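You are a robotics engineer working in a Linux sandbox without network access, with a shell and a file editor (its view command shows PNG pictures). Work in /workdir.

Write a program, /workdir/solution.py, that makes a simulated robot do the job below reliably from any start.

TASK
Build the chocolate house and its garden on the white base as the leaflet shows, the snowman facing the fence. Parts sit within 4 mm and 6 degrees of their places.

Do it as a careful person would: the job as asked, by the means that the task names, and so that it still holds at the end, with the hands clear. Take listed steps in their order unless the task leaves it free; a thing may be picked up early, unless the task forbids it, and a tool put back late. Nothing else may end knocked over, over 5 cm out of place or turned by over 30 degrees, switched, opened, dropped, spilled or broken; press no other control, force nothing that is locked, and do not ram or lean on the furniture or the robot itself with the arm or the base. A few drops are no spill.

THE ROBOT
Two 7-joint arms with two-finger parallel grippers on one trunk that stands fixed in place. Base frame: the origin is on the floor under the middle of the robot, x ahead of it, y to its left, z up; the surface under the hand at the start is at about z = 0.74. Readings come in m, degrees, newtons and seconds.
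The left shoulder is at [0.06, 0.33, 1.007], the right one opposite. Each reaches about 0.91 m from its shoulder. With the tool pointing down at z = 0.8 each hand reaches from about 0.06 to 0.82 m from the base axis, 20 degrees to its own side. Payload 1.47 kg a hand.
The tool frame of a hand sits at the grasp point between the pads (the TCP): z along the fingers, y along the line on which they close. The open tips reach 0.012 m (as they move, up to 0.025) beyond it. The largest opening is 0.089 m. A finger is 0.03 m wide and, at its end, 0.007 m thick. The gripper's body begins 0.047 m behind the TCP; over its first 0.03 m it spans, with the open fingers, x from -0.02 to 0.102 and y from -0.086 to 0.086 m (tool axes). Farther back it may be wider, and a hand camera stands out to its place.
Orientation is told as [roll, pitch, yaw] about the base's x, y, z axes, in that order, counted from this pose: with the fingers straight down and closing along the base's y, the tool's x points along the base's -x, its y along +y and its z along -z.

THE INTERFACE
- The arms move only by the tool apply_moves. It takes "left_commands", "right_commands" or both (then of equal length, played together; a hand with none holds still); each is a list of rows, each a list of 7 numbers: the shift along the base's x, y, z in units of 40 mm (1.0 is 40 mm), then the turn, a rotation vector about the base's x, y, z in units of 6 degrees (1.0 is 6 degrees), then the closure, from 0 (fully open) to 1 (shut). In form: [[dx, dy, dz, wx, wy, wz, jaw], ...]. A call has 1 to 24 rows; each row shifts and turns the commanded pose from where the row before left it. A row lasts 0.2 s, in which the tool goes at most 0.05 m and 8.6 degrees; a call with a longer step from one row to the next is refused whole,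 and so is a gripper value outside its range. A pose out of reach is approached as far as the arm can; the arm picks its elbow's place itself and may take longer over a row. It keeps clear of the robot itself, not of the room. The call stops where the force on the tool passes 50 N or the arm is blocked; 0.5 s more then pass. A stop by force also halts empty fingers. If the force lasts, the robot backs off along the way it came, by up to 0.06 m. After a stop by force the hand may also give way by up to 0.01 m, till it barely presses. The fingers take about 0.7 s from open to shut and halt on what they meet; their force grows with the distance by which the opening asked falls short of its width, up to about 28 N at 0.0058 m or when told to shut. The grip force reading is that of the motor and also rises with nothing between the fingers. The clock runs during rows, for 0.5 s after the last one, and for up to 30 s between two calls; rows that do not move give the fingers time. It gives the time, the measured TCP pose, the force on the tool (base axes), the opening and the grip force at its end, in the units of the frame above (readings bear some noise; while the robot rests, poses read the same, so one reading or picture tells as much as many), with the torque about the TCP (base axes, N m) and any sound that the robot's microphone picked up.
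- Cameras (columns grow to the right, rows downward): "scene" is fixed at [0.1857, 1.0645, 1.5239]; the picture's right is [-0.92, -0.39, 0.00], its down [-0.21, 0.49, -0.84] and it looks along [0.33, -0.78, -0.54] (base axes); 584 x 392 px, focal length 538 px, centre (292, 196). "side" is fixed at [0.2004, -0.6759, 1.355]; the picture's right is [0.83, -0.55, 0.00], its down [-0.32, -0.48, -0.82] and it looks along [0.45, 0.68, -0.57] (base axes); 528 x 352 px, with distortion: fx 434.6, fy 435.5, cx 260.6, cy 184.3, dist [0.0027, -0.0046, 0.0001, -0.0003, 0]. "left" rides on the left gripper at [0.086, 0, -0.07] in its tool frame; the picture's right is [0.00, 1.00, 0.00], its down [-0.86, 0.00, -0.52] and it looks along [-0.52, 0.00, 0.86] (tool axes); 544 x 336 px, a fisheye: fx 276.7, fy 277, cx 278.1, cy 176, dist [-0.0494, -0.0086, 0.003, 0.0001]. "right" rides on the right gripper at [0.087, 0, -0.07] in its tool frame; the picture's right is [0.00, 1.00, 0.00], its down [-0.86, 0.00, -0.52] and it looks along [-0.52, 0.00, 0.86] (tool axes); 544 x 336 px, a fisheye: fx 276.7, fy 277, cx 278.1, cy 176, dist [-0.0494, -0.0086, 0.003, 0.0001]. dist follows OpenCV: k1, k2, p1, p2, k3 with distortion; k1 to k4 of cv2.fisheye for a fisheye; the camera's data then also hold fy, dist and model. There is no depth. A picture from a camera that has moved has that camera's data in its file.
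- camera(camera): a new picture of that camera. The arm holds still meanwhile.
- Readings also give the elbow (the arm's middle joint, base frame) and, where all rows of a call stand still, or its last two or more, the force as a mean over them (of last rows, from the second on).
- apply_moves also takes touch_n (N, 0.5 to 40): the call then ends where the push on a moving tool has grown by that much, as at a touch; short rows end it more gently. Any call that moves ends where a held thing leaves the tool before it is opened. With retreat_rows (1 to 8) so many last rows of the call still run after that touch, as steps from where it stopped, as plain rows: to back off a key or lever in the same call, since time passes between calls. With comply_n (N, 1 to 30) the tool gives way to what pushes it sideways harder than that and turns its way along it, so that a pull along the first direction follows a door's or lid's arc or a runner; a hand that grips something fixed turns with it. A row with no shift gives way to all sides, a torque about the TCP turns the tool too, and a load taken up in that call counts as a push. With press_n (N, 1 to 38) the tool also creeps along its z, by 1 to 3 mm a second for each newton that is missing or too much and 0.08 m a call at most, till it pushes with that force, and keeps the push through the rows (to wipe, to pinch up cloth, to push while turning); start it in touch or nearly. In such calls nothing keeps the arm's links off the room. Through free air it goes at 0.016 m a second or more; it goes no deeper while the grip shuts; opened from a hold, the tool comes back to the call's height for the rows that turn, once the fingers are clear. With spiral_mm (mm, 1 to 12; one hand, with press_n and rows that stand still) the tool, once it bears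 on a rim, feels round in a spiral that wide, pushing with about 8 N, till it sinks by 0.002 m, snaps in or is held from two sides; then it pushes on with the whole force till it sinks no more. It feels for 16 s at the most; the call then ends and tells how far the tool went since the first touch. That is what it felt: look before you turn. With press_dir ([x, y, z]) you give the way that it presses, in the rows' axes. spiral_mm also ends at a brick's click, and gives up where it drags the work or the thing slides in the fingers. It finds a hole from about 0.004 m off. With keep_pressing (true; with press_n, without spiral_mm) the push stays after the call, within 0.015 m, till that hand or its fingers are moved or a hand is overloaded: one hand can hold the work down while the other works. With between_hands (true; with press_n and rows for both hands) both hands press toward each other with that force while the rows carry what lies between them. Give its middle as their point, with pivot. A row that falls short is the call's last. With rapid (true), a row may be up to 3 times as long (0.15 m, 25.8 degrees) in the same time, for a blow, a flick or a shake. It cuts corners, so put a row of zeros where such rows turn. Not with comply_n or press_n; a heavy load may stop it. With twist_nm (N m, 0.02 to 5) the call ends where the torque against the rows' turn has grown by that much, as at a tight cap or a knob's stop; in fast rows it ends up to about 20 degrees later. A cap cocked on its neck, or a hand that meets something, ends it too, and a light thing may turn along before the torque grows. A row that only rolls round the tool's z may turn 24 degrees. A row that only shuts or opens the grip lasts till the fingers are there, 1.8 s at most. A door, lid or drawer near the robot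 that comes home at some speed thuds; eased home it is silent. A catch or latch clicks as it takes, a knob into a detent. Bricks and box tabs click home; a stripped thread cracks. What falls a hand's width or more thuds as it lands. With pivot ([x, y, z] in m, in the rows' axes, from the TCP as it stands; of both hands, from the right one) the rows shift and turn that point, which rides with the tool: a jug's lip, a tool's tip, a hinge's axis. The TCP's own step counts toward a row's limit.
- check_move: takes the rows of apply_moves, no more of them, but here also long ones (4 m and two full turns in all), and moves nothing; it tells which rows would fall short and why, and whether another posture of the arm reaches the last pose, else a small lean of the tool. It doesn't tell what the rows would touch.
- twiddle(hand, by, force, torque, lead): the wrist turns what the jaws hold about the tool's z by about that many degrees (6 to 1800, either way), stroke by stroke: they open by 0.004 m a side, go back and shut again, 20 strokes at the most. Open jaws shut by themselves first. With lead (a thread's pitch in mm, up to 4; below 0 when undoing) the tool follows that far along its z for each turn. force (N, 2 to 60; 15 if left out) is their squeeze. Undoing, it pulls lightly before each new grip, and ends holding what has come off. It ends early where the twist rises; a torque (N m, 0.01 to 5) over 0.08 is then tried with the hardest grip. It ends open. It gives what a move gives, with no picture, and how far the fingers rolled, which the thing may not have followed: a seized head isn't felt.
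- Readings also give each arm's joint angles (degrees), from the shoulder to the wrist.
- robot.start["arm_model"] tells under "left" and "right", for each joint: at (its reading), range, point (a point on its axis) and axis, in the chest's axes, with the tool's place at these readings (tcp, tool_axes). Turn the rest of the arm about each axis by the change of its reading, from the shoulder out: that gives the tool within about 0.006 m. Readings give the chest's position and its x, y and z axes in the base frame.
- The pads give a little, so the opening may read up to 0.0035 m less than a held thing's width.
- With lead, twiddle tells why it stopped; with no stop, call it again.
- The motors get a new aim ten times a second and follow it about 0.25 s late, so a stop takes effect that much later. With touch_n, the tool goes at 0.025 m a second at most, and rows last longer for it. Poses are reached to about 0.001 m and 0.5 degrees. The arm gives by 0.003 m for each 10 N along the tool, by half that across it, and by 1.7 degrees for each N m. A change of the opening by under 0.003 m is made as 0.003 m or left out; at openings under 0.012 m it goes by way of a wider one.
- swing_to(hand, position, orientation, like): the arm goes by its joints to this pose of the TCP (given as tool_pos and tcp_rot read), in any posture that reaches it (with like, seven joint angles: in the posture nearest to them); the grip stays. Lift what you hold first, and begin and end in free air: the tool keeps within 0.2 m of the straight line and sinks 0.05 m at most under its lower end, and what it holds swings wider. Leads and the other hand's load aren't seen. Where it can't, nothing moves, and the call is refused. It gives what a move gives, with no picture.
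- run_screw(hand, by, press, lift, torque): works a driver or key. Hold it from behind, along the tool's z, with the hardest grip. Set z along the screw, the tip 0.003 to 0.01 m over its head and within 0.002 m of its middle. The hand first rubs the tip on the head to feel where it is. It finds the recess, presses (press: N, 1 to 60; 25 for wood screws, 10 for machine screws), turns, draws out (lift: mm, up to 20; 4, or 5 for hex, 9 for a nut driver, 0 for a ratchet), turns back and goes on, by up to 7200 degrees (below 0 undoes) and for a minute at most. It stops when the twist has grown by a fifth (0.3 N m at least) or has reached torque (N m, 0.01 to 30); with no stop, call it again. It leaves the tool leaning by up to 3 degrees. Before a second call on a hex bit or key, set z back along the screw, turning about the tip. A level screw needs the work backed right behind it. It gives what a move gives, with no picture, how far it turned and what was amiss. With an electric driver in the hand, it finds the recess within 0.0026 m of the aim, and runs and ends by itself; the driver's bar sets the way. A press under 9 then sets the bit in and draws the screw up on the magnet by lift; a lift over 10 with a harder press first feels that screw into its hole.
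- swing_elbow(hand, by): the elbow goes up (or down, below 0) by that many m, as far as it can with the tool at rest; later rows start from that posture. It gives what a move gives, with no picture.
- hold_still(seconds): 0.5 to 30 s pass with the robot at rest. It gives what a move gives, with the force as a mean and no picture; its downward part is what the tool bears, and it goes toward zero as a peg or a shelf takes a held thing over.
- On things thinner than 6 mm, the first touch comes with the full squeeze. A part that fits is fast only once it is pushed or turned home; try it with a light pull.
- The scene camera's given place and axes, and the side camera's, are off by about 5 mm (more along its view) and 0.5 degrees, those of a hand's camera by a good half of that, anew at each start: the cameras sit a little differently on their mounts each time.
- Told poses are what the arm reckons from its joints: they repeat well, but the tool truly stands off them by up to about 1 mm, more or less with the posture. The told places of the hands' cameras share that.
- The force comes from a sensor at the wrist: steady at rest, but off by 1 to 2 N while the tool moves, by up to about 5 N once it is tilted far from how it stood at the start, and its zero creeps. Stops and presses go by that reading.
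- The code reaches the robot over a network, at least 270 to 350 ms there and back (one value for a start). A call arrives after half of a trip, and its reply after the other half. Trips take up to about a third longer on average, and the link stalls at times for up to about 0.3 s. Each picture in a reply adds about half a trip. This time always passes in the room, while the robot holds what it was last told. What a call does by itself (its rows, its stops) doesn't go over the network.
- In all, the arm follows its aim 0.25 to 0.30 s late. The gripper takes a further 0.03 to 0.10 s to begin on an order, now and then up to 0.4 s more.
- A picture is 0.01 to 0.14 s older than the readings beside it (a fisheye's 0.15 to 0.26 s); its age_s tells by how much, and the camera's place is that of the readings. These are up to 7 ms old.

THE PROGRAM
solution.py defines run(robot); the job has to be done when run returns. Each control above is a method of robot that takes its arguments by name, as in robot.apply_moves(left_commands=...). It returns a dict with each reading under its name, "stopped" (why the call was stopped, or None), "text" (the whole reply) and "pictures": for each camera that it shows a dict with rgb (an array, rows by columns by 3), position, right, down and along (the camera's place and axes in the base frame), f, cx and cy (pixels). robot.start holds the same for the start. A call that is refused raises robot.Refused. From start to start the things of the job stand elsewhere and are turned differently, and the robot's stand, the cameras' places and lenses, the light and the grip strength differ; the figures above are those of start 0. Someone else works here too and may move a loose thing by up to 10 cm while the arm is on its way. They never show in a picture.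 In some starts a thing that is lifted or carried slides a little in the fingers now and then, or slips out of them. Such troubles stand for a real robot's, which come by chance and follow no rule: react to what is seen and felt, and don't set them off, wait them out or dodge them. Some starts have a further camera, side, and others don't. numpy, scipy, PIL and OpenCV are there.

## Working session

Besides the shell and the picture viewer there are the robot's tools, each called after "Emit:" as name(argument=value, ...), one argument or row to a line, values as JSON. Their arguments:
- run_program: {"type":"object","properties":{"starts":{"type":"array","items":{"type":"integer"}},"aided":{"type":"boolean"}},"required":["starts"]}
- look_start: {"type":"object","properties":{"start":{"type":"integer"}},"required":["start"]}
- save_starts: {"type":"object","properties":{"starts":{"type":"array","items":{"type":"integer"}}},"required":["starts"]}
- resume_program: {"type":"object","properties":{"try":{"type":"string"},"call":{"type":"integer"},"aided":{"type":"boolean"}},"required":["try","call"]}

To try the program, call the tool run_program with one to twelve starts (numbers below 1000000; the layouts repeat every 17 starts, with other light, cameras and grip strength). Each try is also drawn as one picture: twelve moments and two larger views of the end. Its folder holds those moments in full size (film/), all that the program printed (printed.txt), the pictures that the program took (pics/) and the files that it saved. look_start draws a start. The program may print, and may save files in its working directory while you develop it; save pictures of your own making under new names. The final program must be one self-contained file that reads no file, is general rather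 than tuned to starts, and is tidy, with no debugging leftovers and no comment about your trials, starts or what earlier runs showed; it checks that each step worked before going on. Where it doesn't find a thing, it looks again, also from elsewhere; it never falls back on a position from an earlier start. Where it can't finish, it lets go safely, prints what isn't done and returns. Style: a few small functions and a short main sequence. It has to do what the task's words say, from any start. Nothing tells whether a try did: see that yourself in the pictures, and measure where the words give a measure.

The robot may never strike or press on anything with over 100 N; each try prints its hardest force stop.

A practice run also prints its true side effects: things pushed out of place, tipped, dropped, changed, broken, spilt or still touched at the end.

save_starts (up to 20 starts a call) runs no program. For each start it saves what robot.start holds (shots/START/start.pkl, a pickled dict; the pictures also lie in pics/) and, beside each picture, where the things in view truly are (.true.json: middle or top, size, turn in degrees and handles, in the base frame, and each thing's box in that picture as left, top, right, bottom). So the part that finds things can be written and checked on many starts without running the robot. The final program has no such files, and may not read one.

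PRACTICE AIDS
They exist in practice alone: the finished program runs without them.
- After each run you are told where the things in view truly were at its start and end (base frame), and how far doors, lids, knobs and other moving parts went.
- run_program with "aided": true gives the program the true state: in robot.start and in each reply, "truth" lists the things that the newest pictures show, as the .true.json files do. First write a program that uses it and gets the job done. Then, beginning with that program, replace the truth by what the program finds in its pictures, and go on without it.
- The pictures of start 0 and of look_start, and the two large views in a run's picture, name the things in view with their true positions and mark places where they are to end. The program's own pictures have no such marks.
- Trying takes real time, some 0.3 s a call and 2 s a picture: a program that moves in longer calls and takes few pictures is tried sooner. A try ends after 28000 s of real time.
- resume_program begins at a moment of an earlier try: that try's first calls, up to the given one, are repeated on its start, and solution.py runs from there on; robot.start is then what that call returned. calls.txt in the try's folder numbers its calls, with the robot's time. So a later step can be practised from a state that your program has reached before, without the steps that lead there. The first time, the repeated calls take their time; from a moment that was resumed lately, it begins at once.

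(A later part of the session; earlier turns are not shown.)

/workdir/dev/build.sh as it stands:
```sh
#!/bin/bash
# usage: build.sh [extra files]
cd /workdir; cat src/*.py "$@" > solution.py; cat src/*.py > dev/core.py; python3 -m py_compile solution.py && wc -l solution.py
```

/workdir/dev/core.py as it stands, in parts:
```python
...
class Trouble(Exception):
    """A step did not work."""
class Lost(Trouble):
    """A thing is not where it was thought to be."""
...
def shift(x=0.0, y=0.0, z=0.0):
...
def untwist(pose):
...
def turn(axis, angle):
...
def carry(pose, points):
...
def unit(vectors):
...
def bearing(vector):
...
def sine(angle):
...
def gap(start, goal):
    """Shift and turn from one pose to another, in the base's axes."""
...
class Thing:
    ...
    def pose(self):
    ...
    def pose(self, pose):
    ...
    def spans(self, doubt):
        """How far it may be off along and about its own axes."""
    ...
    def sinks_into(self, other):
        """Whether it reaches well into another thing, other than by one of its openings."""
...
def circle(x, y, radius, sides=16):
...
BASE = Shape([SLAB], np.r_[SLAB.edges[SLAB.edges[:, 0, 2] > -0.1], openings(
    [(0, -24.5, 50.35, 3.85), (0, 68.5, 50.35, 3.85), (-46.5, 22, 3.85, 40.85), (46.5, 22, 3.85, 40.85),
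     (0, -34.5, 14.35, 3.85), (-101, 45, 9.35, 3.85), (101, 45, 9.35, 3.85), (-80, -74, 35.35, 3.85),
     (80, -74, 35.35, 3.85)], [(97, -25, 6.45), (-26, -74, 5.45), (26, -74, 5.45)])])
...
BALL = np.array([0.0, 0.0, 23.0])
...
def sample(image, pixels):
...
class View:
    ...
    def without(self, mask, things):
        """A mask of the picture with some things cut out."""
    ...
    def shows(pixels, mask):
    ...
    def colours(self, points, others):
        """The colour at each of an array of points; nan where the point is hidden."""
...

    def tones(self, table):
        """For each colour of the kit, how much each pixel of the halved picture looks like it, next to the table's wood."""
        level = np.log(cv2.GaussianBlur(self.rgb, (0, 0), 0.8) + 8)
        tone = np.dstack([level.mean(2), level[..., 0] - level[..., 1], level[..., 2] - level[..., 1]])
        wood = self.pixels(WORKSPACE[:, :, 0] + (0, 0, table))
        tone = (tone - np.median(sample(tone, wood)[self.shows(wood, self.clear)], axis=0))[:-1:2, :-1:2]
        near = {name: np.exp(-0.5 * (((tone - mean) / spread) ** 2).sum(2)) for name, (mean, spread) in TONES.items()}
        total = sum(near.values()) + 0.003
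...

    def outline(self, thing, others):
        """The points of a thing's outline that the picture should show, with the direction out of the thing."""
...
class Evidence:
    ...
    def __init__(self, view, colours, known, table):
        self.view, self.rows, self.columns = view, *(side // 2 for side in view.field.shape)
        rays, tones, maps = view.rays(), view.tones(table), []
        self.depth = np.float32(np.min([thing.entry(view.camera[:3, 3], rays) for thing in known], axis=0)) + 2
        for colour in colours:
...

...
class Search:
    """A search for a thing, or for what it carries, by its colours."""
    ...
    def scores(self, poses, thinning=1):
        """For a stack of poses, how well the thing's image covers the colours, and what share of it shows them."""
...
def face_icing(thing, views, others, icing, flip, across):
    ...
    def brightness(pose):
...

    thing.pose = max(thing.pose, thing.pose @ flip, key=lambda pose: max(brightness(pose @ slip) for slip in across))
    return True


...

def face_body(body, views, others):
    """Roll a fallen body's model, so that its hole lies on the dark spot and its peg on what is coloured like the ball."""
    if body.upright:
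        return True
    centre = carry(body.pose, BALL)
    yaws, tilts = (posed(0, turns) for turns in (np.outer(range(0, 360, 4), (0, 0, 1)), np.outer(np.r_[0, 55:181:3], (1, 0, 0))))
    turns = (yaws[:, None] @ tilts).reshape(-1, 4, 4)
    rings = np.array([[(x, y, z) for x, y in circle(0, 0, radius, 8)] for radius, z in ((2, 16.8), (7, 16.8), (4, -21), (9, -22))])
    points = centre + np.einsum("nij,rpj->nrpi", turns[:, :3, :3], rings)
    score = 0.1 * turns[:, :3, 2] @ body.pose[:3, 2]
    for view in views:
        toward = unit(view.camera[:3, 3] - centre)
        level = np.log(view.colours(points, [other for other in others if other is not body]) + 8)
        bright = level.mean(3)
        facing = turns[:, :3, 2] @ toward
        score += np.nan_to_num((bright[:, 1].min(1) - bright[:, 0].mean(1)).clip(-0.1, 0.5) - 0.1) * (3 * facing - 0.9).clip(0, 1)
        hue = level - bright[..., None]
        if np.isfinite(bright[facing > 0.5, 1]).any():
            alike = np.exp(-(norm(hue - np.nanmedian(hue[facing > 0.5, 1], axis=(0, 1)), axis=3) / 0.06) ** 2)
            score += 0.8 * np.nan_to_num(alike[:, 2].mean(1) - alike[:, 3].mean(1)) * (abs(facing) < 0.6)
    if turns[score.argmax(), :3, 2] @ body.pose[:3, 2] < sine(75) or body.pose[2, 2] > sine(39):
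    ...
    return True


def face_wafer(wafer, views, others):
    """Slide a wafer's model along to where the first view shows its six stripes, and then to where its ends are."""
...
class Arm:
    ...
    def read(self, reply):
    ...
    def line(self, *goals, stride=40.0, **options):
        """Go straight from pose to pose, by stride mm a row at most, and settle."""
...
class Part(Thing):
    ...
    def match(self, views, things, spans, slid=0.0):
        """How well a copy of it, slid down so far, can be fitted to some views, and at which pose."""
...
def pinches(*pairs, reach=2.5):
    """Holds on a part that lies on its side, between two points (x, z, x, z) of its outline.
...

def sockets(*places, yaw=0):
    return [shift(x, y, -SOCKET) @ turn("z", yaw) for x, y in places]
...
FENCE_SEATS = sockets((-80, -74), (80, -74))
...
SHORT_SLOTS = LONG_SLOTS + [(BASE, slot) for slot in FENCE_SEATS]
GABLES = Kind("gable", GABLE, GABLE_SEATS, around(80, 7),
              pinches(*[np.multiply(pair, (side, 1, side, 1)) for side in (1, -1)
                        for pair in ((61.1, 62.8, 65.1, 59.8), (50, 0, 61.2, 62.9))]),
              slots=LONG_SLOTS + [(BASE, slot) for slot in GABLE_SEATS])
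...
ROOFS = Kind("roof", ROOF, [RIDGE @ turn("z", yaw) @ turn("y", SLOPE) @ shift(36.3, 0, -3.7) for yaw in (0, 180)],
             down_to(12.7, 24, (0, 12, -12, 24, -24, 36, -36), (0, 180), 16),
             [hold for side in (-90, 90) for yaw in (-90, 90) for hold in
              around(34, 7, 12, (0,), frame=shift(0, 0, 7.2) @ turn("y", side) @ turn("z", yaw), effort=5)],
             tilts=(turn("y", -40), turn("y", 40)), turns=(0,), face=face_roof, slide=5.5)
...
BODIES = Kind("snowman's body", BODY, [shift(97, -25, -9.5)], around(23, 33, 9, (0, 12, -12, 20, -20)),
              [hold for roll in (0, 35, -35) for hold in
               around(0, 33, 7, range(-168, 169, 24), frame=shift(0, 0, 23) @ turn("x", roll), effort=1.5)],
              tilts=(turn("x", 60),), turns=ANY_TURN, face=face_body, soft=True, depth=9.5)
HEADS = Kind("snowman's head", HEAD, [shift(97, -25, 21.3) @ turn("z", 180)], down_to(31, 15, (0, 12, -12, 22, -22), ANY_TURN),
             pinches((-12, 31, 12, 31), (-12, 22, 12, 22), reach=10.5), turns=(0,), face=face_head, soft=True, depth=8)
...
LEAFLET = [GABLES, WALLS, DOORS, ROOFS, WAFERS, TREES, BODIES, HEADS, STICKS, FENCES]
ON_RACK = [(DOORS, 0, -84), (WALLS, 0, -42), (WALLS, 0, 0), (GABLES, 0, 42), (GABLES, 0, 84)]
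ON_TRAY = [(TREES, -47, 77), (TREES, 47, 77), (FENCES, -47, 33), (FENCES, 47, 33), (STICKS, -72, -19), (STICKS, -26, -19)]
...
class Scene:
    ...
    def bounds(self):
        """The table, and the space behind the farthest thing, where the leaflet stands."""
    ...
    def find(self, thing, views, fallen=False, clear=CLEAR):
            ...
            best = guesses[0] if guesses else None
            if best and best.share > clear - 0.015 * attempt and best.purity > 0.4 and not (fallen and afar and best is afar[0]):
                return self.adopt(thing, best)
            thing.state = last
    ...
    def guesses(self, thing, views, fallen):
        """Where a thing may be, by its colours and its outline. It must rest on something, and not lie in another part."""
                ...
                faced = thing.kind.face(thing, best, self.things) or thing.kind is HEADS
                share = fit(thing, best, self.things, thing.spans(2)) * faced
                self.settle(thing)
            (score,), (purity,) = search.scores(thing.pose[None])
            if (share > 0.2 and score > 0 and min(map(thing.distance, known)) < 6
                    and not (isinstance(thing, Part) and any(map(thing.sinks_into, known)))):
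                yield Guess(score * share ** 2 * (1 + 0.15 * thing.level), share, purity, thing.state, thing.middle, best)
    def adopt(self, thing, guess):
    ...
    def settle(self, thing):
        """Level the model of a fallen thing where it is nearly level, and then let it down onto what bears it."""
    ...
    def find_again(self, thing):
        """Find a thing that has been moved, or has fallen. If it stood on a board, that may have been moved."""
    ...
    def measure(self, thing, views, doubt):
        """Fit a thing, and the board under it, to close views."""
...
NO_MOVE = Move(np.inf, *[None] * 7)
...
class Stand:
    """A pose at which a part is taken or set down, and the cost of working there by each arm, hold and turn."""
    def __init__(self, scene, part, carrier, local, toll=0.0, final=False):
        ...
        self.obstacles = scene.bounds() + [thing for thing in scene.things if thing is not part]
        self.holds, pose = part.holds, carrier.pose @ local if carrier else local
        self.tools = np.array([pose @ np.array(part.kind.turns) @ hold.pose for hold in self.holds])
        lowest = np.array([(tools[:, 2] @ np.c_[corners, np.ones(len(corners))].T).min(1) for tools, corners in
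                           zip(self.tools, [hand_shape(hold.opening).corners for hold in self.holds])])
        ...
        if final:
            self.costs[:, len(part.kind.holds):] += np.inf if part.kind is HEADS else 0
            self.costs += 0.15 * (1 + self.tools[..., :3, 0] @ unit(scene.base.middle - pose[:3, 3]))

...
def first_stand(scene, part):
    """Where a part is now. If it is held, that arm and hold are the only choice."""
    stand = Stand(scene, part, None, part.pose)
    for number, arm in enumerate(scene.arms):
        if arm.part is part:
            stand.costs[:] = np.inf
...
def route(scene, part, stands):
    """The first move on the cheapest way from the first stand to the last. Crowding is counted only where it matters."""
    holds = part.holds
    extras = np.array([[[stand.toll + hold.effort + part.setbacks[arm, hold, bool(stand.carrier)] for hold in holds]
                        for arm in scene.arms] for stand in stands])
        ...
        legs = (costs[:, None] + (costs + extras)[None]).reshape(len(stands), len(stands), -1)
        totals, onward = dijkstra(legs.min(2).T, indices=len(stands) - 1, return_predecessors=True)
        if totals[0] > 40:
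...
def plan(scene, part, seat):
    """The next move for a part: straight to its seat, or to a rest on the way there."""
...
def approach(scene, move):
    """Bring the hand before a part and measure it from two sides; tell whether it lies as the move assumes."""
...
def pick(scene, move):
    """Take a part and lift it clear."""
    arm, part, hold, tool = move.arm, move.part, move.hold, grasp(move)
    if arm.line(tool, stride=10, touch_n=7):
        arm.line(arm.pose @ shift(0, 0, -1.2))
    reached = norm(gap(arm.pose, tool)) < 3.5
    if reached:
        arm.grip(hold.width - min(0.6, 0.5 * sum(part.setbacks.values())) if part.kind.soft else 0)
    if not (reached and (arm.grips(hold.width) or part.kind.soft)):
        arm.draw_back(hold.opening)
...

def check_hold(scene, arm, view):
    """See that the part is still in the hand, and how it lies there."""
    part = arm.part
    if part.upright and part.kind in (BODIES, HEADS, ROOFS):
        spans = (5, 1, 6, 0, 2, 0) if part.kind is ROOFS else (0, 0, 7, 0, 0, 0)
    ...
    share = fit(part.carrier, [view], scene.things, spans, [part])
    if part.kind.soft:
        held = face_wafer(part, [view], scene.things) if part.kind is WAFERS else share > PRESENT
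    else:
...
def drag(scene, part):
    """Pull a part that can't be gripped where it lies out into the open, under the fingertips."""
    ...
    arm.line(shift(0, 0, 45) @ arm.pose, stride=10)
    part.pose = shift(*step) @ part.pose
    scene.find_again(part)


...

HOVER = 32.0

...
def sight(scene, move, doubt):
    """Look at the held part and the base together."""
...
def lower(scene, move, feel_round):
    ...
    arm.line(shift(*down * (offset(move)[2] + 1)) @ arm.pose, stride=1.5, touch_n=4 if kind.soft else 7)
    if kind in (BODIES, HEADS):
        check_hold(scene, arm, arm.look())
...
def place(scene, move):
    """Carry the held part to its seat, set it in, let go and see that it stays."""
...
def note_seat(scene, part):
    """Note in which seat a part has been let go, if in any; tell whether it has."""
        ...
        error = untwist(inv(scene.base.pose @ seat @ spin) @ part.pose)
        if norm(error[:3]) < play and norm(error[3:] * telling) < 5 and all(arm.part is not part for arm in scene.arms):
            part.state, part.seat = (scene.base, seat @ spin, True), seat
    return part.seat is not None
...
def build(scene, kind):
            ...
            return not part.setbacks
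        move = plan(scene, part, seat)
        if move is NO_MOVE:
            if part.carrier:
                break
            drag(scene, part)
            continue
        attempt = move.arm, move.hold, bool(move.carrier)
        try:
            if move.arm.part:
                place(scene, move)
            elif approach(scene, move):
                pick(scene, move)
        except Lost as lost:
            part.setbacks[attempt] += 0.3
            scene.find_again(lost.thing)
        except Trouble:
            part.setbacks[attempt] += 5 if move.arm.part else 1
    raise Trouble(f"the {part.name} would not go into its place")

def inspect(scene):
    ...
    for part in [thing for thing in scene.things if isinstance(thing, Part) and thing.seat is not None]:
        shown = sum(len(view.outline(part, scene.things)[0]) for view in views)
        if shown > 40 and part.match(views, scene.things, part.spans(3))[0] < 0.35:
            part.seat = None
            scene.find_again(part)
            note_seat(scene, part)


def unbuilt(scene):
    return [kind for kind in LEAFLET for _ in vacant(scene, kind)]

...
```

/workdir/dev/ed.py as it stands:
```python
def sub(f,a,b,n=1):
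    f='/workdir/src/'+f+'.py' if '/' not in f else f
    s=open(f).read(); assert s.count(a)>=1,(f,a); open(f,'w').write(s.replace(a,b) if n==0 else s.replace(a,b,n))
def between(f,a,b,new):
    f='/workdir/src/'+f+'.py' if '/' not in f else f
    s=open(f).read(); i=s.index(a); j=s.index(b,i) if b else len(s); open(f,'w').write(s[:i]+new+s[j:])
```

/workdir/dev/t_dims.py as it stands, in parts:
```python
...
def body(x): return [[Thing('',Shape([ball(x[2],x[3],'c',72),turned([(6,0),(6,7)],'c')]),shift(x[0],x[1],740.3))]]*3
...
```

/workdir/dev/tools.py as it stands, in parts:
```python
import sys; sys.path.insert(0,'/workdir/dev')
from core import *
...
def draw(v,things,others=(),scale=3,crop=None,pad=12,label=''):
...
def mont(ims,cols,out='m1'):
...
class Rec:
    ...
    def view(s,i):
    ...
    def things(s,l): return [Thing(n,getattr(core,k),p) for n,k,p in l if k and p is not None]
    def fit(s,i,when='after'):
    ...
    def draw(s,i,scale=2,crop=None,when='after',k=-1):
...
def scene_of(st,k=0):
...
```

View /workdir/v/m1.png

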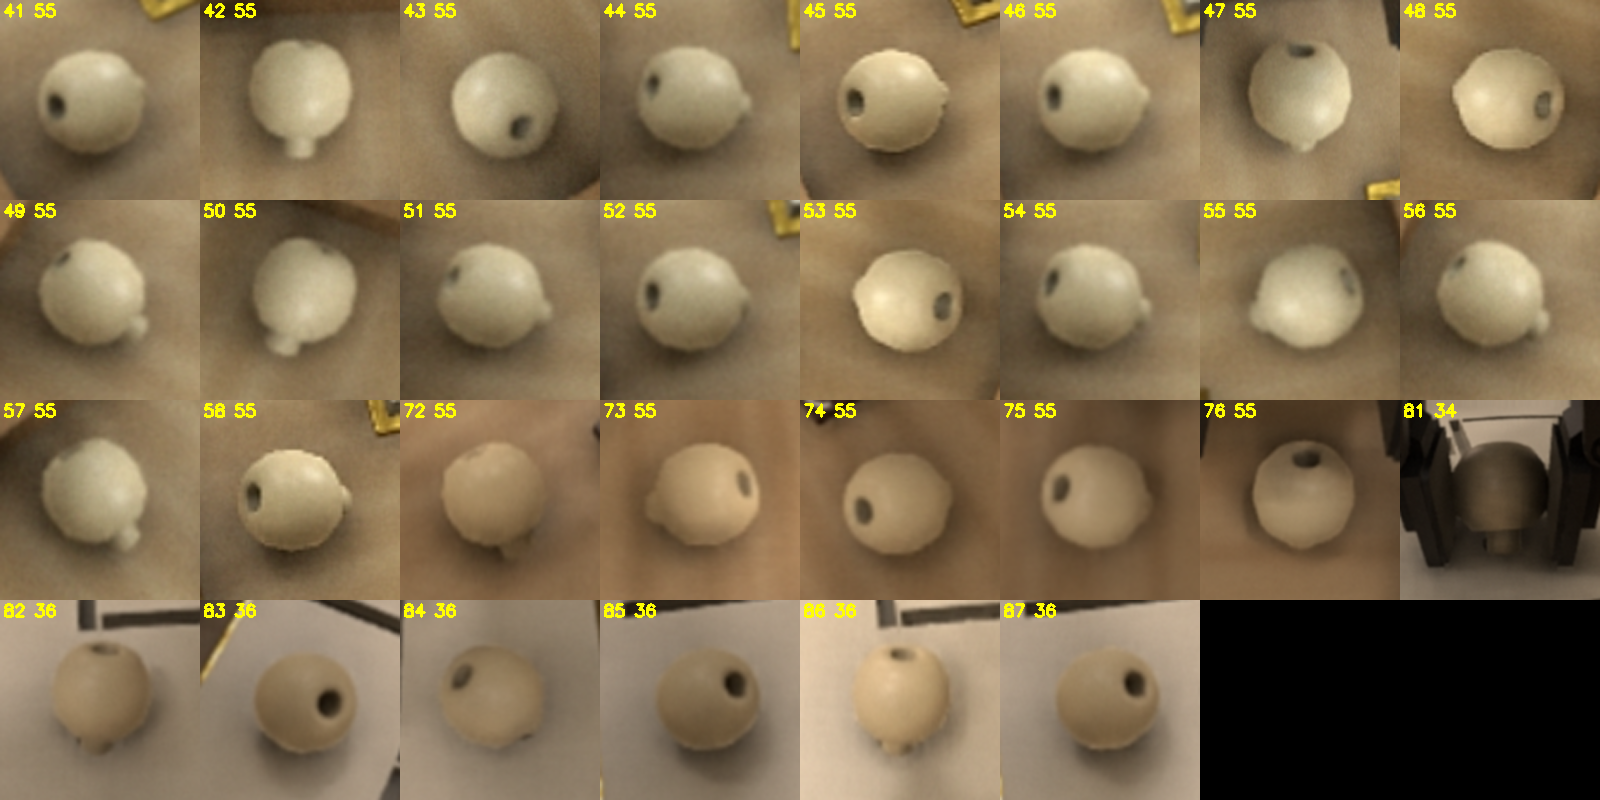

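```bash
cd /workdir; dev/lg 020_start0 440 560 | cut -c1-130 | head -14; echo; dev/lg 020_start0 860 1110 | cut -c1-130 | head -30; cat > dev/t_f0.py <<'E'
from tools import *
r=Rec('020_start0')
fi=[i for i,f in enumerate(r.F) if 'find' in f and f['state']['things'][f['find']][0]=='fence'][0]
f=r.F[fi]; sc=scene_of(f['state']); th=sc.things[f['find']]; V=[r.view(i) for i in f['views']]
print(f['views'],[t for t in V[0].r['truth'] if 'fence' in t['name']])
for seat in FENCE_SEATS:
    th.state=sc.base,seat,True
    known=[o for o in sc.things if o is not th]+sc.bounds()[:1]
    s=Search(th,[th],V,known,sc.table); print(th.middle,s.scores(th.pose[None]))
    if s.scores(th.pose[None])[1]>0.1:
        ims=[draw(v,[th],sc.things,2,(500,400)) for v in V]
        print(fit(th,V,sc.things,th.spans(6)),th.middle,s.scores(th.pose[None]),[th.sinks_into(k) for k in known]); mont(ims,3)
for g in sc.guesses(th,V,True): print(g.merit,g.share,g.purity,g.place)
E
dev/py dev/t_f0.py
```

```text
862 truth-held [-0. -0. 0.9] tilt 0/0 dyaw -0.3 w 6.8 sq 27.9
862 plan tree left cost 0.41 hold 3 final held 0.1s
864 call 377 apply_moves {} left hand out of reach, approached as far as the arm can: row 2 (row 2: the arm is stretched; short by
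864 DROP tree lift [684.55 -98.53 923.06]
866 call 378 apply_moves {} heard: thud
872 look round [684.4 -97.88 923.05]
902 find tree views [117, 118, 119]
902 look round [746.07 -144.88 750.67]
937 found tree [703.07 -142.57 759.39 78.82 75.46 61.91] FALLEN 8.2s truth [0.4 0.9 -1.4] tilt 101/101 dyaw 0.5
937 plan tree right cost 12.34 hold 73 rest lying 3.8s
967 approach True truth [0.3 0.2 -0.8] tilt 101/101 dyaw 0.6
974 grips True 50.4 mm 27.8 N
978 truth-held [0.5 0.7 -1.4] tilt 101/101 dyaw -0.6 w 50.4 sq 27.4
978 plan tree right cost 11.57 hold 73 rest lying held 5.0s
993 truth-held [1. 1.8 0.4] tilt 91/91 dyaw 0.3 w 50.4 sq 27.4
999 truth-held [1.6 1.9 0.4] tilt 90/90 dyaw 0.2 w 50.4 sq 27.3
1001 aimed [-0.46 0.71 31.5 0.03 0.33 0.13]
1007 lowered True [-0.56 0.61 -1.3 0.03 0.33 0.13] [-0.3 0.3 0.1]
1007 set [-0.56 0.61 -1.3 0.03 0.33 0.13]
1011 placed [-0.2 1.1 0. -0. -0. 0.41] truth [0.5 -0.2 -0.1] tilt 90/90 dyaw -0.4
1011 plan tree right cost 4.11 hold 51 final 5.3s
1040 approach True truth [-77.5 -0.2 -11.1] tilt 90/90 dyaw 8.7
1046 grips False 0.0 mm 16.8 N
1050 TROUBLE in pick the tree wasn't caught
1050 plan tree right cost 4.19 hold 53 final 4.3s
1063 TROUBLE in approach the tree is not where it was
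1063 look round [379.46 -139.37 743.22]
1090 find tree views [133, 134, 135]
1090 look round [457.88 -150.1 743.22]
[38, 39, 40] [{'name': 'fence panel', 'centre': [0.643, -0.1, 0.766], 'size': [0.07, 0.007, 0.04], 'yaw': -90.0, 'tilt': 0, 'foot_top_z': [0.746, 0.786]}, {'name': 'fence panel', 'centre': [0.505, 0.041, 0.766], 'size': [0.07, 0.007, 0.04], 'yaw': -95.0, 'tilt': 0, 'foot_top_z': [0.746, 0.786]}]
[520.92 200.25 765.72] (array([-0.81], dtype=float32), array([0.], dtype=float32))
[505.38  41.   765.72] (array([-0.03], dtype=float32), array([0.37], dtype=float32))
0.9162011173184358 [503.89  41.7  765.72] (array([-0.], dtype=float32), array([0.38], dtype=float32)) [np.False_, np.False_, False, False, False, False, False, np.False_, False, False, False, False, False, False, False, False, False, False, False]
0.02841319495210438 0.9217877094972067 0.38913944 [503.9   41.7  765.72]
```

```bash
cd /workdir; dev/lg 020_start6 590 690 | cut -c1-140 | head -12; echo; dev/lg 020_start8 640 850 | cut -c1-140 | grep -v "truth-held" | head -36; echo;  dev/lg 020_start9 400 620 | cut -c1-140 | head -36
```

```text
592 find roof views [59, 60, 61]
642 found roof [486.28 2.14 805.49 -150.75 90.67 -3.74] FALLEN 32.2s truth [-17.7 26.9 -47.3] tilt 35/175 dyaw -89.9
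642 plan NONE
642 DRAG roof
642 way [-43.3 -25. 0.] 0.6978199419999953
680 call 298 apply_moves {'touch_n': 10} row 5 (left hand): TOUCH
680 TROUBLE in drag the left arm fell short: row 5 (left hand): the force on the tool changed by as much as was asked; 
680 FAIL the left arm fell short: row 5 (left hand): the force on the tool changed by as much as was asked; 

647 approach True truth [-0.4 -0.2 -0.9] tilt 90/90 dyaw 0.2
654 grips True 68.7 mm 28.0 N
658 plan fence left cost 3.20 hold 16 final held 0.3s
676 aimed [0.67 -0.13 31.67 -0.08 -0.16 0.21]
681 call 309 apply_moves {'touch_n': 7} row 20 (left hand): TOUCH
681 lowered False [1.02 -1.21 9.23 -0.47 -0.41 0.19] [-1. -0.8 1.2]
688 aimed [0.38 2.11 32.4 0.12 -0.33 0.19]
693 call 315 apply_moves {'touch_n': 7} row 19 (left hand): TOUCH
693 lowered False [0.74 2.22 10.27 -0.09 -0.1 0.11] [-0.7 -1.3 0.1]
703 aimed [-0.12 -0.49 32.48 -0.25 0.14 -0.2]
707 call 323 apply_moves {'touch_n': 7} row 19 (left hand): TOUCH
707 lowered False [0.6 -0.21 9.56 -0.45 0.13 -0.3] [-1.2 -1. 0.7]
712 aimed [0.75 0.03 32.19 -0.37 0.02 0.36]
717 call 327 apply_moves {'touch_n': 7} row 20 (left hand): TOUCH
734 call 328 apply_moves {'press_n': 10, 'spiral_mm': 3} the left tool went since the first touch: [-0.0004, -0.0011, -0.0006]
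734 lowered False [0.51 -0.4 9.13 -0.47 -0.14 -0.91] [1.1 -1.4 7.2]
742 aimed [-0.36 -0.29 31.55 0.17 0.24 0.12]
747 call 334 apply_moves {'touch_n': 7} row 20 (left hand): TOUCH
764 call 335 apply_moves {'press_n': 10, 'spiral_mm': 3} the left tool went since the first touch: [0.0012, 0.0027, -0.0003]
764 lowered False [1.32 1.92 9.26 -0.84 0.58 -0.8] [-3.6 -1.8 8.6]
772 aimed [0.49 -1.72 31.88 0.21 -0.03 -0.04]
776 call 341 apply_moves {'touch_n': 7} row 20 (left hand): TOUCH
776 lowered False [1.21 -2.78 9.54 -0.2 0.18 -0.23] [-1.1 -0.8 1.]
784 aimed [-0.03 0.51 32.33 -0.06 -0.06 0.38]
789 call 347 apply_moves {'touch_n': 7} row 22 (left hand): TOUCH
806 call 348 apply_moves {'press_n': 10, 'spiral_mm': 3} the left tool went since the first touch: [0.003, 0.0028, -0.0004]
806 lowered False [3.58 2.51 8.65 -0.36 -0.15 -0.16] [-2.3 -0.1 8.5]
816 aimed [0.07 -0.83 32.1 -0.01 -0.01 -0.11]
820 call 356 apply_moves {'touch_n': 7} row 17 (left hand): TOUCH
838 call 357 apply_moves {'press_n': 10, 'spiral_mm': 3} the left tool went since the first touch: [-0.0023, -0.0005, -0.0011]
838 lowered False [-1.18 -0.71 8.26 1.27 0.36 1.5] [-2.3 -4.3 8.5]
840 TROUBLE in set_in the fence would not go in
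840 plan fence left cost 6.63 hold 16 rest table held 2.6s

400 grips True 60.0 mm 22.3 N
404 truth-held [2.4 -0.5 0.2] tilt 90/91 dyaw -19.7 w 60.0 sq 21.5
404 plan side wall left cost 11.70 hold 80 rest lying held 2.4s
417 truth-held [3.9 0.4 -0.2] tilt 90/90 dyaw 0.4 w 60.0 sq 21.6
423 truth-held [3.6 -0.1 0.7] tilt 90/90 dyaw 0.0 w 60.0 sq 22.0
426 aimed [0.03 -0.11 31.91 -0.27 -0.09 -0.01]
431 lowered True [0. -0.01 -0.05 -0.22 -0.04 0.02] [-1.5 -0.9 3.3]
431 set [0. -0.01 -0.05 -0.22 -0.04 0.02]
435 placed [1.46 1.46 0. 0. 0. 0.18] truth [2.1 -0.9 0.] tilt 90/90 dyaw -0.2
435 plan side wall left cost 4.11 hold 17 final 2.3s
459 approach True truth [0.6 -0.9 0.1] tilt 90/90 dyaw -0.1
462 call 198 apply_moves {'touch_n': 7} row 6 (left hand): TOUCH
467 TROUBLE in pick the side wall wasn't caught
467 plan side wall left cost 4.24 hold 15 final 2.4s
491 approach True truth [0.8 -0.9 0.6] tilt 90/90 dyaw -0.4
498 grips True 80.0 mm 22.1 N
502 truth-held [0.9 -0.2 2.8] tilt 90/90 dyaw -0.5 w 80.0 sq 22.0
502 plan side wall left cost 3.54 hold 15 final held 0.3s
511 truth-held [-0.4 -0.7 1.9] tilt 0/0 dyaw -0.1 w 80.0 sq 21.9
517 truth-held [0.5 -2.2 3.1] tilt 0/4 dyaw 0.9 w 80.0 sq 21.6
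520 truth-held [-0.1 -4.1 2.6] tilt 4/4 dyaw 0.2 w 80.0 sq 21.3
522 truth-held [-0.8 -4.4 7.1] tilt 8/7 dyaw 0.8 w 80.0 sq 21.6
525 aimed [0.53 -0.68 31.26 -0.01 0.11 -0.34]
531 lowered True [-0.65 -1.66 1.81 -0.2 0.55 -0.27] [-0.8 0.7 5.7]
531 set [-0.65 -1.66 1.81 -0.2 0.55 -0.27]
535 TROUBLE in place the side wall is not where it was
535 look round [497.23 -21. 777.02]
568 find side wall views [54, 55, 56]
568 found side wall [508.03 -18.31 759.93 77.25 -55.07 -55.07] FALLEN 3.4s truth [0.6 -0.9 0.4] tilt 90/90 dyaw -0.0
568 plan side wall left cost 4.30 hold 11 final 2.4s
601 approach True truth [0.3 -0.9 -1.1] tilt 90/90 dyaw 0.2
608 grips True 80.0 mm 21.8 N
613 truth-held [-0.6 1.5 -1.2] tilt 90/92 dyaw 0.4 w 80.0 sq 21.5
613 TROUBLE in build out of time
613 FAIL out of time
```

```bash
cd /workdir; cat > dev/t_m.py <<'E'
from tools import *
r=Rec('020_start6'); ims=[]
fi=[i for i,f in enumerate(r.F) if 'find' in f and f['state']['things'][f['find']][0]=='roof'][-1]
f=r.F[fi]; sc=scene_of(f['state']); th=sc.things[f['find']]; V=[r.view(i) for i in f['views']]
print(f['views'],[t for t in V[0].r['truth'] if 'roof' in t['name']])
ims+=[draw(v,[],[],1,None) for v in V]
for g in sorted(sc.guesses(th,V,True),key=lambda g:-g.merit)[:5]: print(g.merit,g.share,g.purity,g.place)
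for seat in ROOFS.seats:
    th.state=sc.base,seat,True
    known=[o for o in sc.things if o is not th]+sc.bounds()[:1]
    s=Search(th,[th],V,known,sc.table); print(th.middle,s.scores(th.pose[None]), th.match(V,sc.things,(6,3,3,2,2,2))[0],fit(th,V,sc.things,th.spans(6)),th.middle,s.scores(th.pose[None]),[k.name for k in known if th.sinks_into(k)])
r=Rec('020_start8')
idx=[i for i,f in enumerate(r.F) if 'find' not in f and f['after'] and f['after'][0][0]=='fence' and 660<r.V[f['views'][0]]['t']<720 and f['spans'][0]==3]
for i in idx[:3]:
    t,v,o,_,_=r.fit(i); ims.append(draw(v[0],t+[x for x in o if x.name=='base'],o+t,2,(544,336),label=f'#{i}'))
mont(ims,3)
E
dev/py dev/t_m.py; dev/lg 020_start8 655 712 | grep truth-held
```

```text
[59, 60, 61] [{'name': 'roof slab', 'centre': [0.517, 0.035, 0.835], 'size': [0.069, 0.122, 0.031], 'yaw': 28.0, 'tilt': 35, 'foot_top_z': [0.802, 0.867]}, {'name': 'roof slab', 'centre': [0.452, 0.004, 0.835], 'size': [0.069, 0.122, 0.031], 'yaw': -152.0, 'tilt': 35, 'foot_top_z': [0.802, 0.867]}]
0.05532467887168032 0.6540178571428571 0.3597581 [452.74   4.02 834.38]
0.036739211642443946 0.3008595988538682 0.49868354 [465.33   8.31 834.1 ]
0.028552107439527907 0.31759656652360513 0.42952198 [487.12  19.87 808.45]
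0.0174474687971307 0.3076923076923077 0.45990092 [487.32  10.01 794.36]
[516.8   34.53 833.36] (array([-0.18], dtype=float32), array([0.], dtype=float32)) 0.8641304347826086 0.3717277486910995 [518.83  28.05 834.31] (array([-0.22], dtype=float32), array([0.], dtype=float32)) []
[453.12   0.42 833.36] (array([0.13], dtype=float32), array([0.36], dtype=float32)) 0.9 0.6458797327394209 [452.73   4.01 834.37] (array([0.11], dtype=float32), array([0.36], dtype=float32)) []
658 truth-held [-0.8 2.3 0.2] tilt 90/89 dyaw 0.1 w 68.7 sq 27.5
668 truth-held [0.4 0.8 1.] tilt 0/1 dyaw 1.0 w 68.7 sq 27.6
674 truth-held [0.1 0.6 0.5] tilt 2/0 dyaw 1.6 w 68.7 sq 27.5
683 truth-held [-0.2 0.3 1.] tilt 2/1 dyaw 1.3 w 68.7 sq 27.4
686 truth-held [-0.5 1.7 0.1] tilt 2/1 dyaw 2.0 w 68.7 sq 27.7
695 truth-held [-0.7 1.2 1.2] tilt 1/1 dyaw 2.1 w 68.7 sq 27.9
698 truth-held [-0.2 0.5 0.5] tilt 2/1 dyaw 2.6 w 68.7 sq 27.8
700 truth-held [-0.1 0.2 0.5] tilt 1/0 dyaw 3.7 w 68.7 sq 27.3
710 truth-held [-0.3 0.3 0.4] tilt 1/0 dyaw 3.7 w 68.7 sq 27.8
```

View /workdir/v/m1.png

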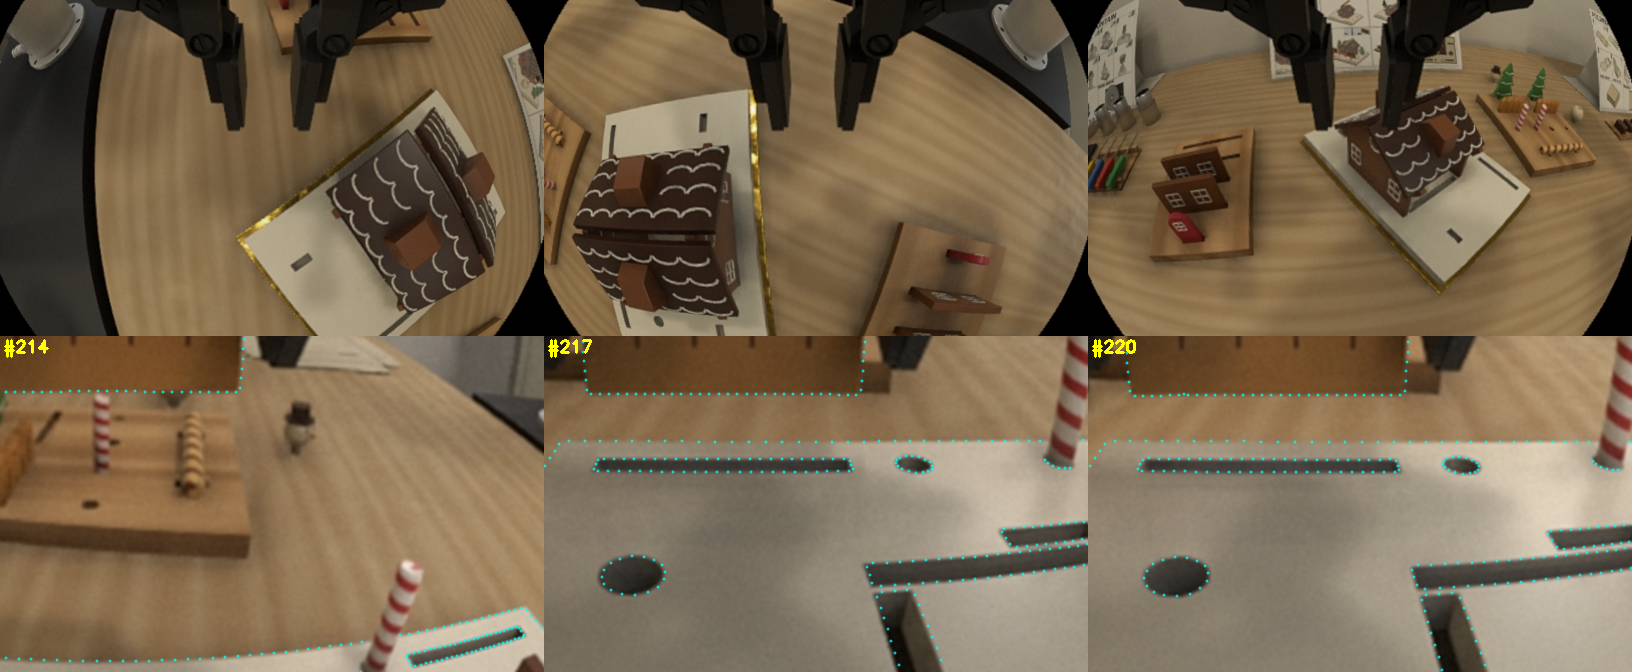

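```bash
cd /workdir; cat > dev/t_m.py <<'E'
from tools import *
import collections
seen=collections.defaultdict(collections.Counter)
for run in sorted(glob.glob('runs/020_*')+glob.glob('runs/018_*')):
    try: r=Rec(run[5:])
    except Exception as e: continue
    loc=set()
    for v in r.V:
        for t in v['truth'] or []:
            if t['tilt'] in (89,90,91) and t['centre'][2]<0.77: loc.add((t['name'],tuple(t['size']),t['tilt'],t['centre'][2],tuple(t['foot_top_z'])))
    for l in loc: seen[l[0]][l[1:]]+=1
for k,c in seen.items(): print(k,c.most_common(4))
E
dev/py dev/t_m.py
```

```text
fence panel [(((0.07, 0.007, 0.04), 90, 0.759, (0.756, 0.763)), 1), (((0.07, 0.007, 0.04), 90, 0.744, (0.74, 0.747)), 1), (((0.07, 0.007, 0.04), 90, 0.743, (0.74, 0.747)), 1)]
wafer roll [(((0.013, 0.013, 0.12), 90, 0.762, (0.756, 0.769)), 20), (((0.013, 0.013, 0.12), 90, 0.762, (0.755, 0.77)), 1)]
side wall [(((0.081, 0.007, 0.061), 90, 0.759, (0.756, 0.763)), 4), (((0.081, 0.007, 0.061), 90, 0.743, (0.74, 0.747)), 2), (((0.081, 0.007, 0.061), 90, 0.76, (0.756, 0.763)), 1)]
fir tree [(((0.05, 0.007, 0.088), 90, 0.743, (0.74, 0.747)), 2), (((0.05, 0.007, 0.088), 90, 0.759, (0.756, 0.763)), 1), (((0.05, 0.007, 0.088), 90, 0.744, (0.74, 0.747)), 1)]
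door slab [(((0.028, 0.007, 0.056), 90, 0.759, (0.756, 0.763)), 2), (((0.028, 0.007, 0.056), 90, 0.744, (0.74, 0.747)), 1), (((0.028, 0.007, 0.056), 90, 0.743, (0.74, 0.747)), 1)]
gable wall [(((0.131, 0.007, 0.1), 90, 0.743, (0.74, 0.747)), 1), (((0.131, 0.007, 0.1), 89, 0.75, (0.738, 0.761)), 1)]
```

```bash
cd /workdir; cat > dev/t_z.py <<'E'
from tools import *
import collections,re
res=collections.defaultdict(list)
for run in sorted(glob.glob('runs/019_*')):
    r=Rec(run[5:]); L=open(run+'/log.txt').read()
    for blk in L.split('INSPECT')[1:]:
        for m in re.finditer(r'fit#(\d+) (.*?) 1 v \[\d+, \d+, \d+\]',re.split('find|BUILD',blk)[0]):
            t,v,o,sp,fr=r.fit(int(m[1]),'before'); t=t[0]
            if t.name=='base': continue
            p0=t.pose.copy(); sh=fit(t,v,o,(3,3,5,0,0,1.5*t.shape.telling[2])); res[t.name].append(np.r_[untwist(inv(p0)@t.pose)[:3],sh])
for k,x in res.items():
    x=np.array(x); print(k,len(x),'min',x.min(0),'max',x.max(0))
E
dev/py dev/t_z.py; dev/lg 020_start7 380 500 | cut -c1-120 | tail -22
```

```text
door 7 min [ 0.12  0.12 -5.45  0.7 ] max [ 1.4   1.64 -1.69  0.93]
gable 15 min [-0.39 -0.46 -1.34  0.47] max [1.75 0.47 2.34 0.85]
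roof 19 min [-3.73 -1.44 -1.2   0.53] max [2.35 1.41 1.47 0.76]
tree 16 min [-0.63 -1.83 -1.17  0.75] max [3.41 1.23 0.54 0.9 ]
wafer 8 min [-1.7  -0.72 -1.82  0.64] max [-0.17  0.35 -0.51  0.86]
snowman's body 8 min [-0.55 -0.81 -0.83  0.59] max [1.68 0.77 1.71 0.91]
fence 14 min [-2.2  -1.02 -1.75  0.71] max [1.28 0.77 1.01 0.93]
candy stick 13 min [-2.72 -0.51 -4.06  0.51] max [-0.3   0.59 -0.09  0.85]
snowman's head 7 min [-0.42 -0.07 -0.72  0.7 ] max [0.24 0.11 1.   0.83]
side wall 1 min [ 0.31 -0.05 -0.04  0.87] max [ 0.31 -0.05 -0.04  0.87]
416 truth-held [1.6 -1.5 -2.8] tilt 6/1 dyaw 3.2 w 79.5 sq 27.7
418 aimed [0.36 1.8 31.71 -0.09 -0.05 -0.03]
422 call 178 apply_moves {'touch_n': 7} row 14 (left hand): TOUCH
422 lowered False [0.22 2.16 10. -0.16 0.12 -0.08] [-1.3 -0.5 1.5]
425 truth-held [2.4 -1.7 0.5] tilt 7/3 dyaw 3.2 w 79.5 sq 27.7
427 truth-held [1.1 -1.1 0.6] tilt 8/2 dyaw 2.8 w 79.5 sq 27.6
430 truth-held [0.5 -0.3 -1.1] tilt 6/3 dyaw 2.2 w 79.5 sq 27.4
433 aimed [0.37 -0.61 32.79 0.04 -0.01 -0.1]
437 call 186 apply_moves {'touch_n': 7} row 17 (left hand): TOUCH
437 lowered False [0.49 -0.06 10. -0.15 0.17 -0.15] [-1.8 -0.2 2.4]
439 truth-held [-0.4 1.4 2.3] tilt 5/4 dyaw 0.2 w 79.5 sq 27.7
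442 truth-held [1.7 0.9 5.4] tilt 1/4 dyaw 1.2 w 79.5 sq 27.4
445 truth-held [1.6 -0.3 0.9] tilt 4/3 dyaw 1.1 w 79.5 sq 27.8
447 aimed [0.83 0.73 32.12 0.09 0.2 0.05]
453 call 194 apply_moves {'touch_n': 7} row 21 (left hand): TOUCH
453 lowered True [0.26 1.88 7.08 0.18 -0.19 -0.06] [-1.2 0. 1.2]
453 set [0.26 1.88 7.08 0.18 -0.19 -0.06]
456 TROUBLE in place the side wall is not where it was
456 look round [405. 38.25 776.93]
485 DONE side wall
485 BUILD candy stick after call 212
485 plan candy stick right cost 0.02 hold 0 final 0.2s
```

```bash
cd /workdir; cat > /tmp/e.py <<'E'
import sys; sys.path.insert(0,'/workdir/dev')
from ed import *
# wood estimate
sub('c_vision','def tones(self, table):','def tones(self, table, known):')
sub('c_vision','''        tone = (tone - np.median(sample(tone, wood)[self.shows(wood, self.clear)], axis=0))[:-1:2, :-1:2]
''','''        bare = self.shows(wood, self.without(self.clear, [thing for thing in known if thing.shape is BASE]))
        tone = (tone - np.median(sample(tone, wood)[bare], axis=0))[:-1:2, :-1:2]
''')
sub('c_vision','view.tones(table)','view.tones(table, known)')
# icing hysteresis
sub('c_vision','''    thing.pose = max(thing.pose, thing.pose @ flip, key=lambda pose: max(brightness(pose @ slip) for slip in across))
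''','''    kept, flipped = (max(brightness(pose @ slip) for slip in across) for pose in (thing.pose, thing.pose @ flip))
    if flipped > 1.04 * kept:
        thing.pose = thing.pose @ flip
''')
between('c_vision','def face_body','def face_wafer','''def face_body(body, views, others):
    """Roll a fallen body's model, so that its hole lies on the dark spot in the pictures, or else is out of sight."""
    if body.upright:
        return True
    centre = carry(body.pose, BALL)
    turns = np.array([turn("z", yaw) for yaw in range(0, 360, 4)])[:, None] @ [turn("x", tilt) for tilt in range(21, 181, 3)]
    turns = turns.reshape(-1, 4, 4)
    rings = np.array([[(x, y, 16.8) for x, y in circle(0, 0, radius, 8)] for radius in (2, 6.5)])
    points = centre + np.einsum("nij,rpj->nrpi", turns[:, :3, :3], rings)
    score = 0.02 * turns[:, :3, 2] @ body.pose[:3, 2]
    for view in views:
        level = np.log(view.colours(points, [other for other in others if other is not body]) + 8).mean(3)
        facing = turns[:, :3, 2] @ unit(view.camera[:3, 3] - centre)
        score += np.nan_to_num((level[:, 1].min(1) - level[:, 0].mean(1)).clip(-0.05) - 0.05) * (3 * facing - 0.7).clip(0, 1)
    if turns[score.argmax(), :3, 2] @ body.pose[:3, 2] < sine(84):
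        body.pose = shift(*centre) @ turns[score.argmax()] @ shift(*-BALL)
    return True


''')
sub('f_scene','''            if best and best.share > clear - 0.015 * attempt and best.purity > 0.4 and not (fallen and afar and best is afar[0]):
''','''            sure = best and best.share > clear - 0.015 * attempt and best.purity > min(0.4, 1 - best.share)
            if sure and not (fallen and afar and best is afar[0]):
''')
sub('f_scene','''                share = fit(thing, best, self.things, thing.spans(2)) * faced
''','''                share, thing.pose = thing.match(best, self.things, thing.spans(2)) if faced else (0.0, thing.pose)
''')
sub('f_scene','''            (score,), (purity,) = search.scores(thing.pose[None])
''','''            (score,), (purity,) = search.scores(thing.pose[None])
            score = max(score, share - 0.7)
''')
# route
sub('g_plan','''        self.holds, pose = part.holds, carrier.pose @ local if carrier else local
''','''        self.holds, pose = part.holds, carrier.pose @ local if carrier else local
        self.upright = bool(carrier) or pose[2, 2] > 0.99
''')
sub('g_plan','''            self.costs[:, len(part.kind.holds):] += np.inf if part.kind is HEADS else 0
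''','')
sub('g_plan','''        totals, onward =''','''        legs[[part.kind in SNOWMAN and not stand.upright and stands[-1].final for stand in stands], -1] = np.inf
        totals, onward =''')
sub('g_plan','''    """The first move on the cheapest way from the first stand to the last. Crowding is counted only where it matters."""''',
'''    """The first move on the cheapest way from the first stand to the last. Crowding is counted only where it matters.

    The snowman's balls roll in the fingers, so they go to their seats only after they have stood on their pegs."""''')
sub('g_plan','''    stand = Stand(scene, part, None, part.pose)
''','''    stand = Stand(scene, part, None, part.pose)
    stand.upright = part.upright
''')
sub('e_parts','ON_RACK =','SNOWMAN = BODIES, HEADS\nON_RACK =')
sub('h_job','kind in (BODIES, HEADS):','kind in SNOWMAN:')
# pick
sub('h_job','''    if arm.line(tool, stride=10, touch_n=7):
        arm.line(arm.pose @ shift(0, 0, -1.2))
    reached = norm(gap(arm.pose, tool)) < 3.5
''','''    if arm.line(tool, stride=10, touch_n=7):
        arm.line(shift(0, 0, 1.2) @ arm.pose)
        if not part.upright and arm.line(shift(0, 0, 1.2) @ tool, stride=1, touch_n=5):
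            arm.line(shift(0, 0, 0.6) @ arm.pose)
    reached = norm(gap(arm.pose, tool)) < 3.5
''')
between('h_job','    if part.upright and part.kind in (BODIES, HEADS, ROOFS):','    if part.kind.soft:\n        held','''    if part.upright and part.kind in (*SNOWMAN, ROOFS):
        spans = (5, 1, 6, 0, 2, 0) if part.kind is ROOFS else (0, 0, 7, 0, 0, 0)
        part.pose = max((part.match([view], scene.things, spans, slid) for slid in (0, 10)), key=lambda match: match[0])[1]
    share = fit(part.carrier, [view], scene.things, (0, 0.5, 0, 0.2, 0, 0.2), [part])
    if not part.upright:
        share = follow_slip(scene, part, view, share)
''')
sub('h_job','def check_hold(','''def follow_slip(scene, part, view, share):
    """Shift and swivel a pinched part's model between the pads, if it then fits clearly better than it does now."""
    pads = part.carrier
    for spans in ((3, 0.5, 3, 0.2, 0, 0.2), (3, 1, 3, 2, 10, 2)):
        before, found = pads.state, fit(pads, [view], scene.things, spans, [part])
        pads.state, share = (pads.state, found) if found > share + 0.2 else (before, share)
    return share


def check_hold(''')
between('h_job','        move = plan(scene, part, seat)\n','    raise Trouble(f"the {part.name} would not go into','''        move = plan(scene, part, seat)
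        if move is NO_MOVE and part.carrier:
            break
        attempt = move.arm, move.hold, bool(move.carrier)
        try:
            if move is NO_MOVE:
                drag(scene, part)
            elif move.arm.part:
                place(scene, move)
            elif approach(scene, move):
                pick(scene, move)
        except Lost as lost:
            part.setbacks[attempt] += 0.3
            scene.find_again(lost.thing)
        except Trouble:
            part.setbacks[attempt] += 5 if move.arm and move.arm.part else 1
''')
sub('h_job','''    part.pose = shift(*step) @ part.pose
    scene.find_again(part)
''','''    part.pose = shift(*step) @ part.pose
    raise Lost(part)
''')
between('h_job','        shown = sum(len(view','def unbuilt','''        shown = sum(len(view.outline(part, scene.things)[0]) for view in views)
        share, pose = part.match(views, scene.things, part.spans(3) + (0, 0, 4 * bool(part.setbacks), 0, 0, 0))
        if shown > 40 and (share < 0.35 or gap(part.pose, pose)[2] > JAMMED):
            part.seat, part.pose = None, part.pose if share < 0.35 else pose
            scene.find_again(part)
            note_seat(scene, part)


''')
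sub('h_job','HOVER = 32.0','HOVER, JAMMED = 32.0, 3.2')
sub('h_job','''        if norm(error[:3]) < play and norm(error[3:] * telling) < 5 and all(arm.part is not part for arm in scene.arms):
''','''        there = norm(error[:3]) < play and error[2] < JAMMED and norm(error[3:] * telling) < 5
        if there and all(arm.part is not part for arm in scene.arms):
''')
# lug holds with more room
sub('e_parts','''              pinches(*[np.multiply(pair, (side, 1, side, 1)) for side in (1, -1)
                        for pair in ((61.1, 62.8, 65.1, 59.8), (50, 0, 61.2, 62.9))]),''','''              pinches(*either_side((61.6, 63.5, 65.6, 60.5), (50, 0, 61.2, 62.9))),''')
sub('e_parts','''                     *[np.multiply(pair, (side, 1, side, 1)) for side in (1, -1)
                       for pair in ((25, 18, -19, 42), (25, 18, -13.5, 63), (9, 0, -13.5, 63))]), slots=SHORT_SLOTS)''','''                     *either_side((25, 18, -19, 42), (25, 18, -13.5, 63), (9, 0, -13.5, 63))), slots=SHORT_SLOTS)''')
sub('e_parts','def sockets(','''def either_side(*pairs):
    return [np.multiply(pair, (side, 1, side, 1)) for side in (1, -1) for pair in pairs]


def sockets(''')
E
python3 /tmp/e.py && dev/build.sh && dev/py dev/t_f0.py; cat > dev/t_body2.py <<'E'
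from tools import *
for run,rng in (('020_start1',range(41,59)),('020_start2',list(range(72,77))),('020_start2',list(range(82,88)))):
    r=Rec(run); fi=[i for i,f in enumerate(r.F) if 'find' in f and 'body' in f['state']['things'][f['find']][0] and f['views'][0]<=rng[0]][-1]
    f=r.F[fi]; sc=scene_of(f['state']); th=sc.things[f['find']]; V=[r.view(i) for i in rng[:3]]
    G=sorted(sc.guesses(th,V,True),key=lambda g:-g.merit); sc.adopt(th,G[0]); sc.settle(th); p0=th.pose.copy()
    tr=[t for t in V[0].r['truth'] if 'body' in t['name']][0]
    def ax(p): return '%.0f/%.0f'%(np.degrees(np.arccos(p[2,2])),bearing(p[:3,2]))
    print(run,'truth',tr['tilt'],tr['yaw'],'found',ax(p0),G[0].share,G[0].purity,end=' : ')
    for i in rng[3:]:
        th.pose=p0; v=r.view(i)
        try: sc.measure(th,[v],3); face_body(th,[v],sc.things); print(ax(th.pose),'%.0f'%norm(gap(p0,th.pose)),end=', ')
        except Lost: print('lost',end=', ')
    print()
E
dev/py dev/t_body2.py
```

```text
1752 solution.py
[38, 39, 40] [{'name': 'fence panel', 'centre': [0.643, -0.1, 0.766], 'size': [0.07, 0.007, 0.04], 'yaw': -90.0, 'tilt': 0, 'foot_top_z': [0.746, 0.786]}, {'name': 'fence panel', 'centre': [0.505, 0.041, 0.766], 'size': [0.07, 0.007, 0.04], 'yaw': -95.0, 'tilt': 0, 'foot_top_z': [0.746, 0.786]}]
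[520.92 200.25 765.72] (array([-0.81], dtype=float32), array([0.], dtype=float32))
[505.38  41.   765.72] (array([-0.15], dtype=float32), array([0.34], dtype=float32))
0.9162011173184358 [503.89  41.7  765.72] (array([-0.12], dtype=float32), array([0.35], dtype=float32)) [np.False_, np.False_, False, False, False, False, False, np.False_, False, False, False, False, False, False, False, False, False, False, False]
0.2167190771112222 0.9217877094972067 0.35126245 [503.9   41.7  765.72]
0.2167190771112222 0.9217877094972067 0.35124612 [503.9   41.7  765.72]
0.2167190771112222 0.9217877094972067 0.35124612 [503.9   41.7  765.72]
020_start1 truth 55 3.0 found 48/-97 0.875 0.5299468 : 48/-97 2, 47/-97 2, 47/-97 2, 49/-94 4, 50/-96 3, 49/-94 4, 57/-98 10, 69/-102 23, 49/-97 2, 50/-96 2, 45/-90 8, 69/-86 26, 63/-102 17, 57/-98 10, 49/-95 2, 
020_start2 truth 55 -164.0 found 50/169 0.916256157635468 0.47689167 : 48/178 10, 51/168 3, 
020_start2 truth 36 95.0 found 30/82 0.7584269662921348 0.6182898 : 31/82 1, 30/81 2, 30/81 1, 
```

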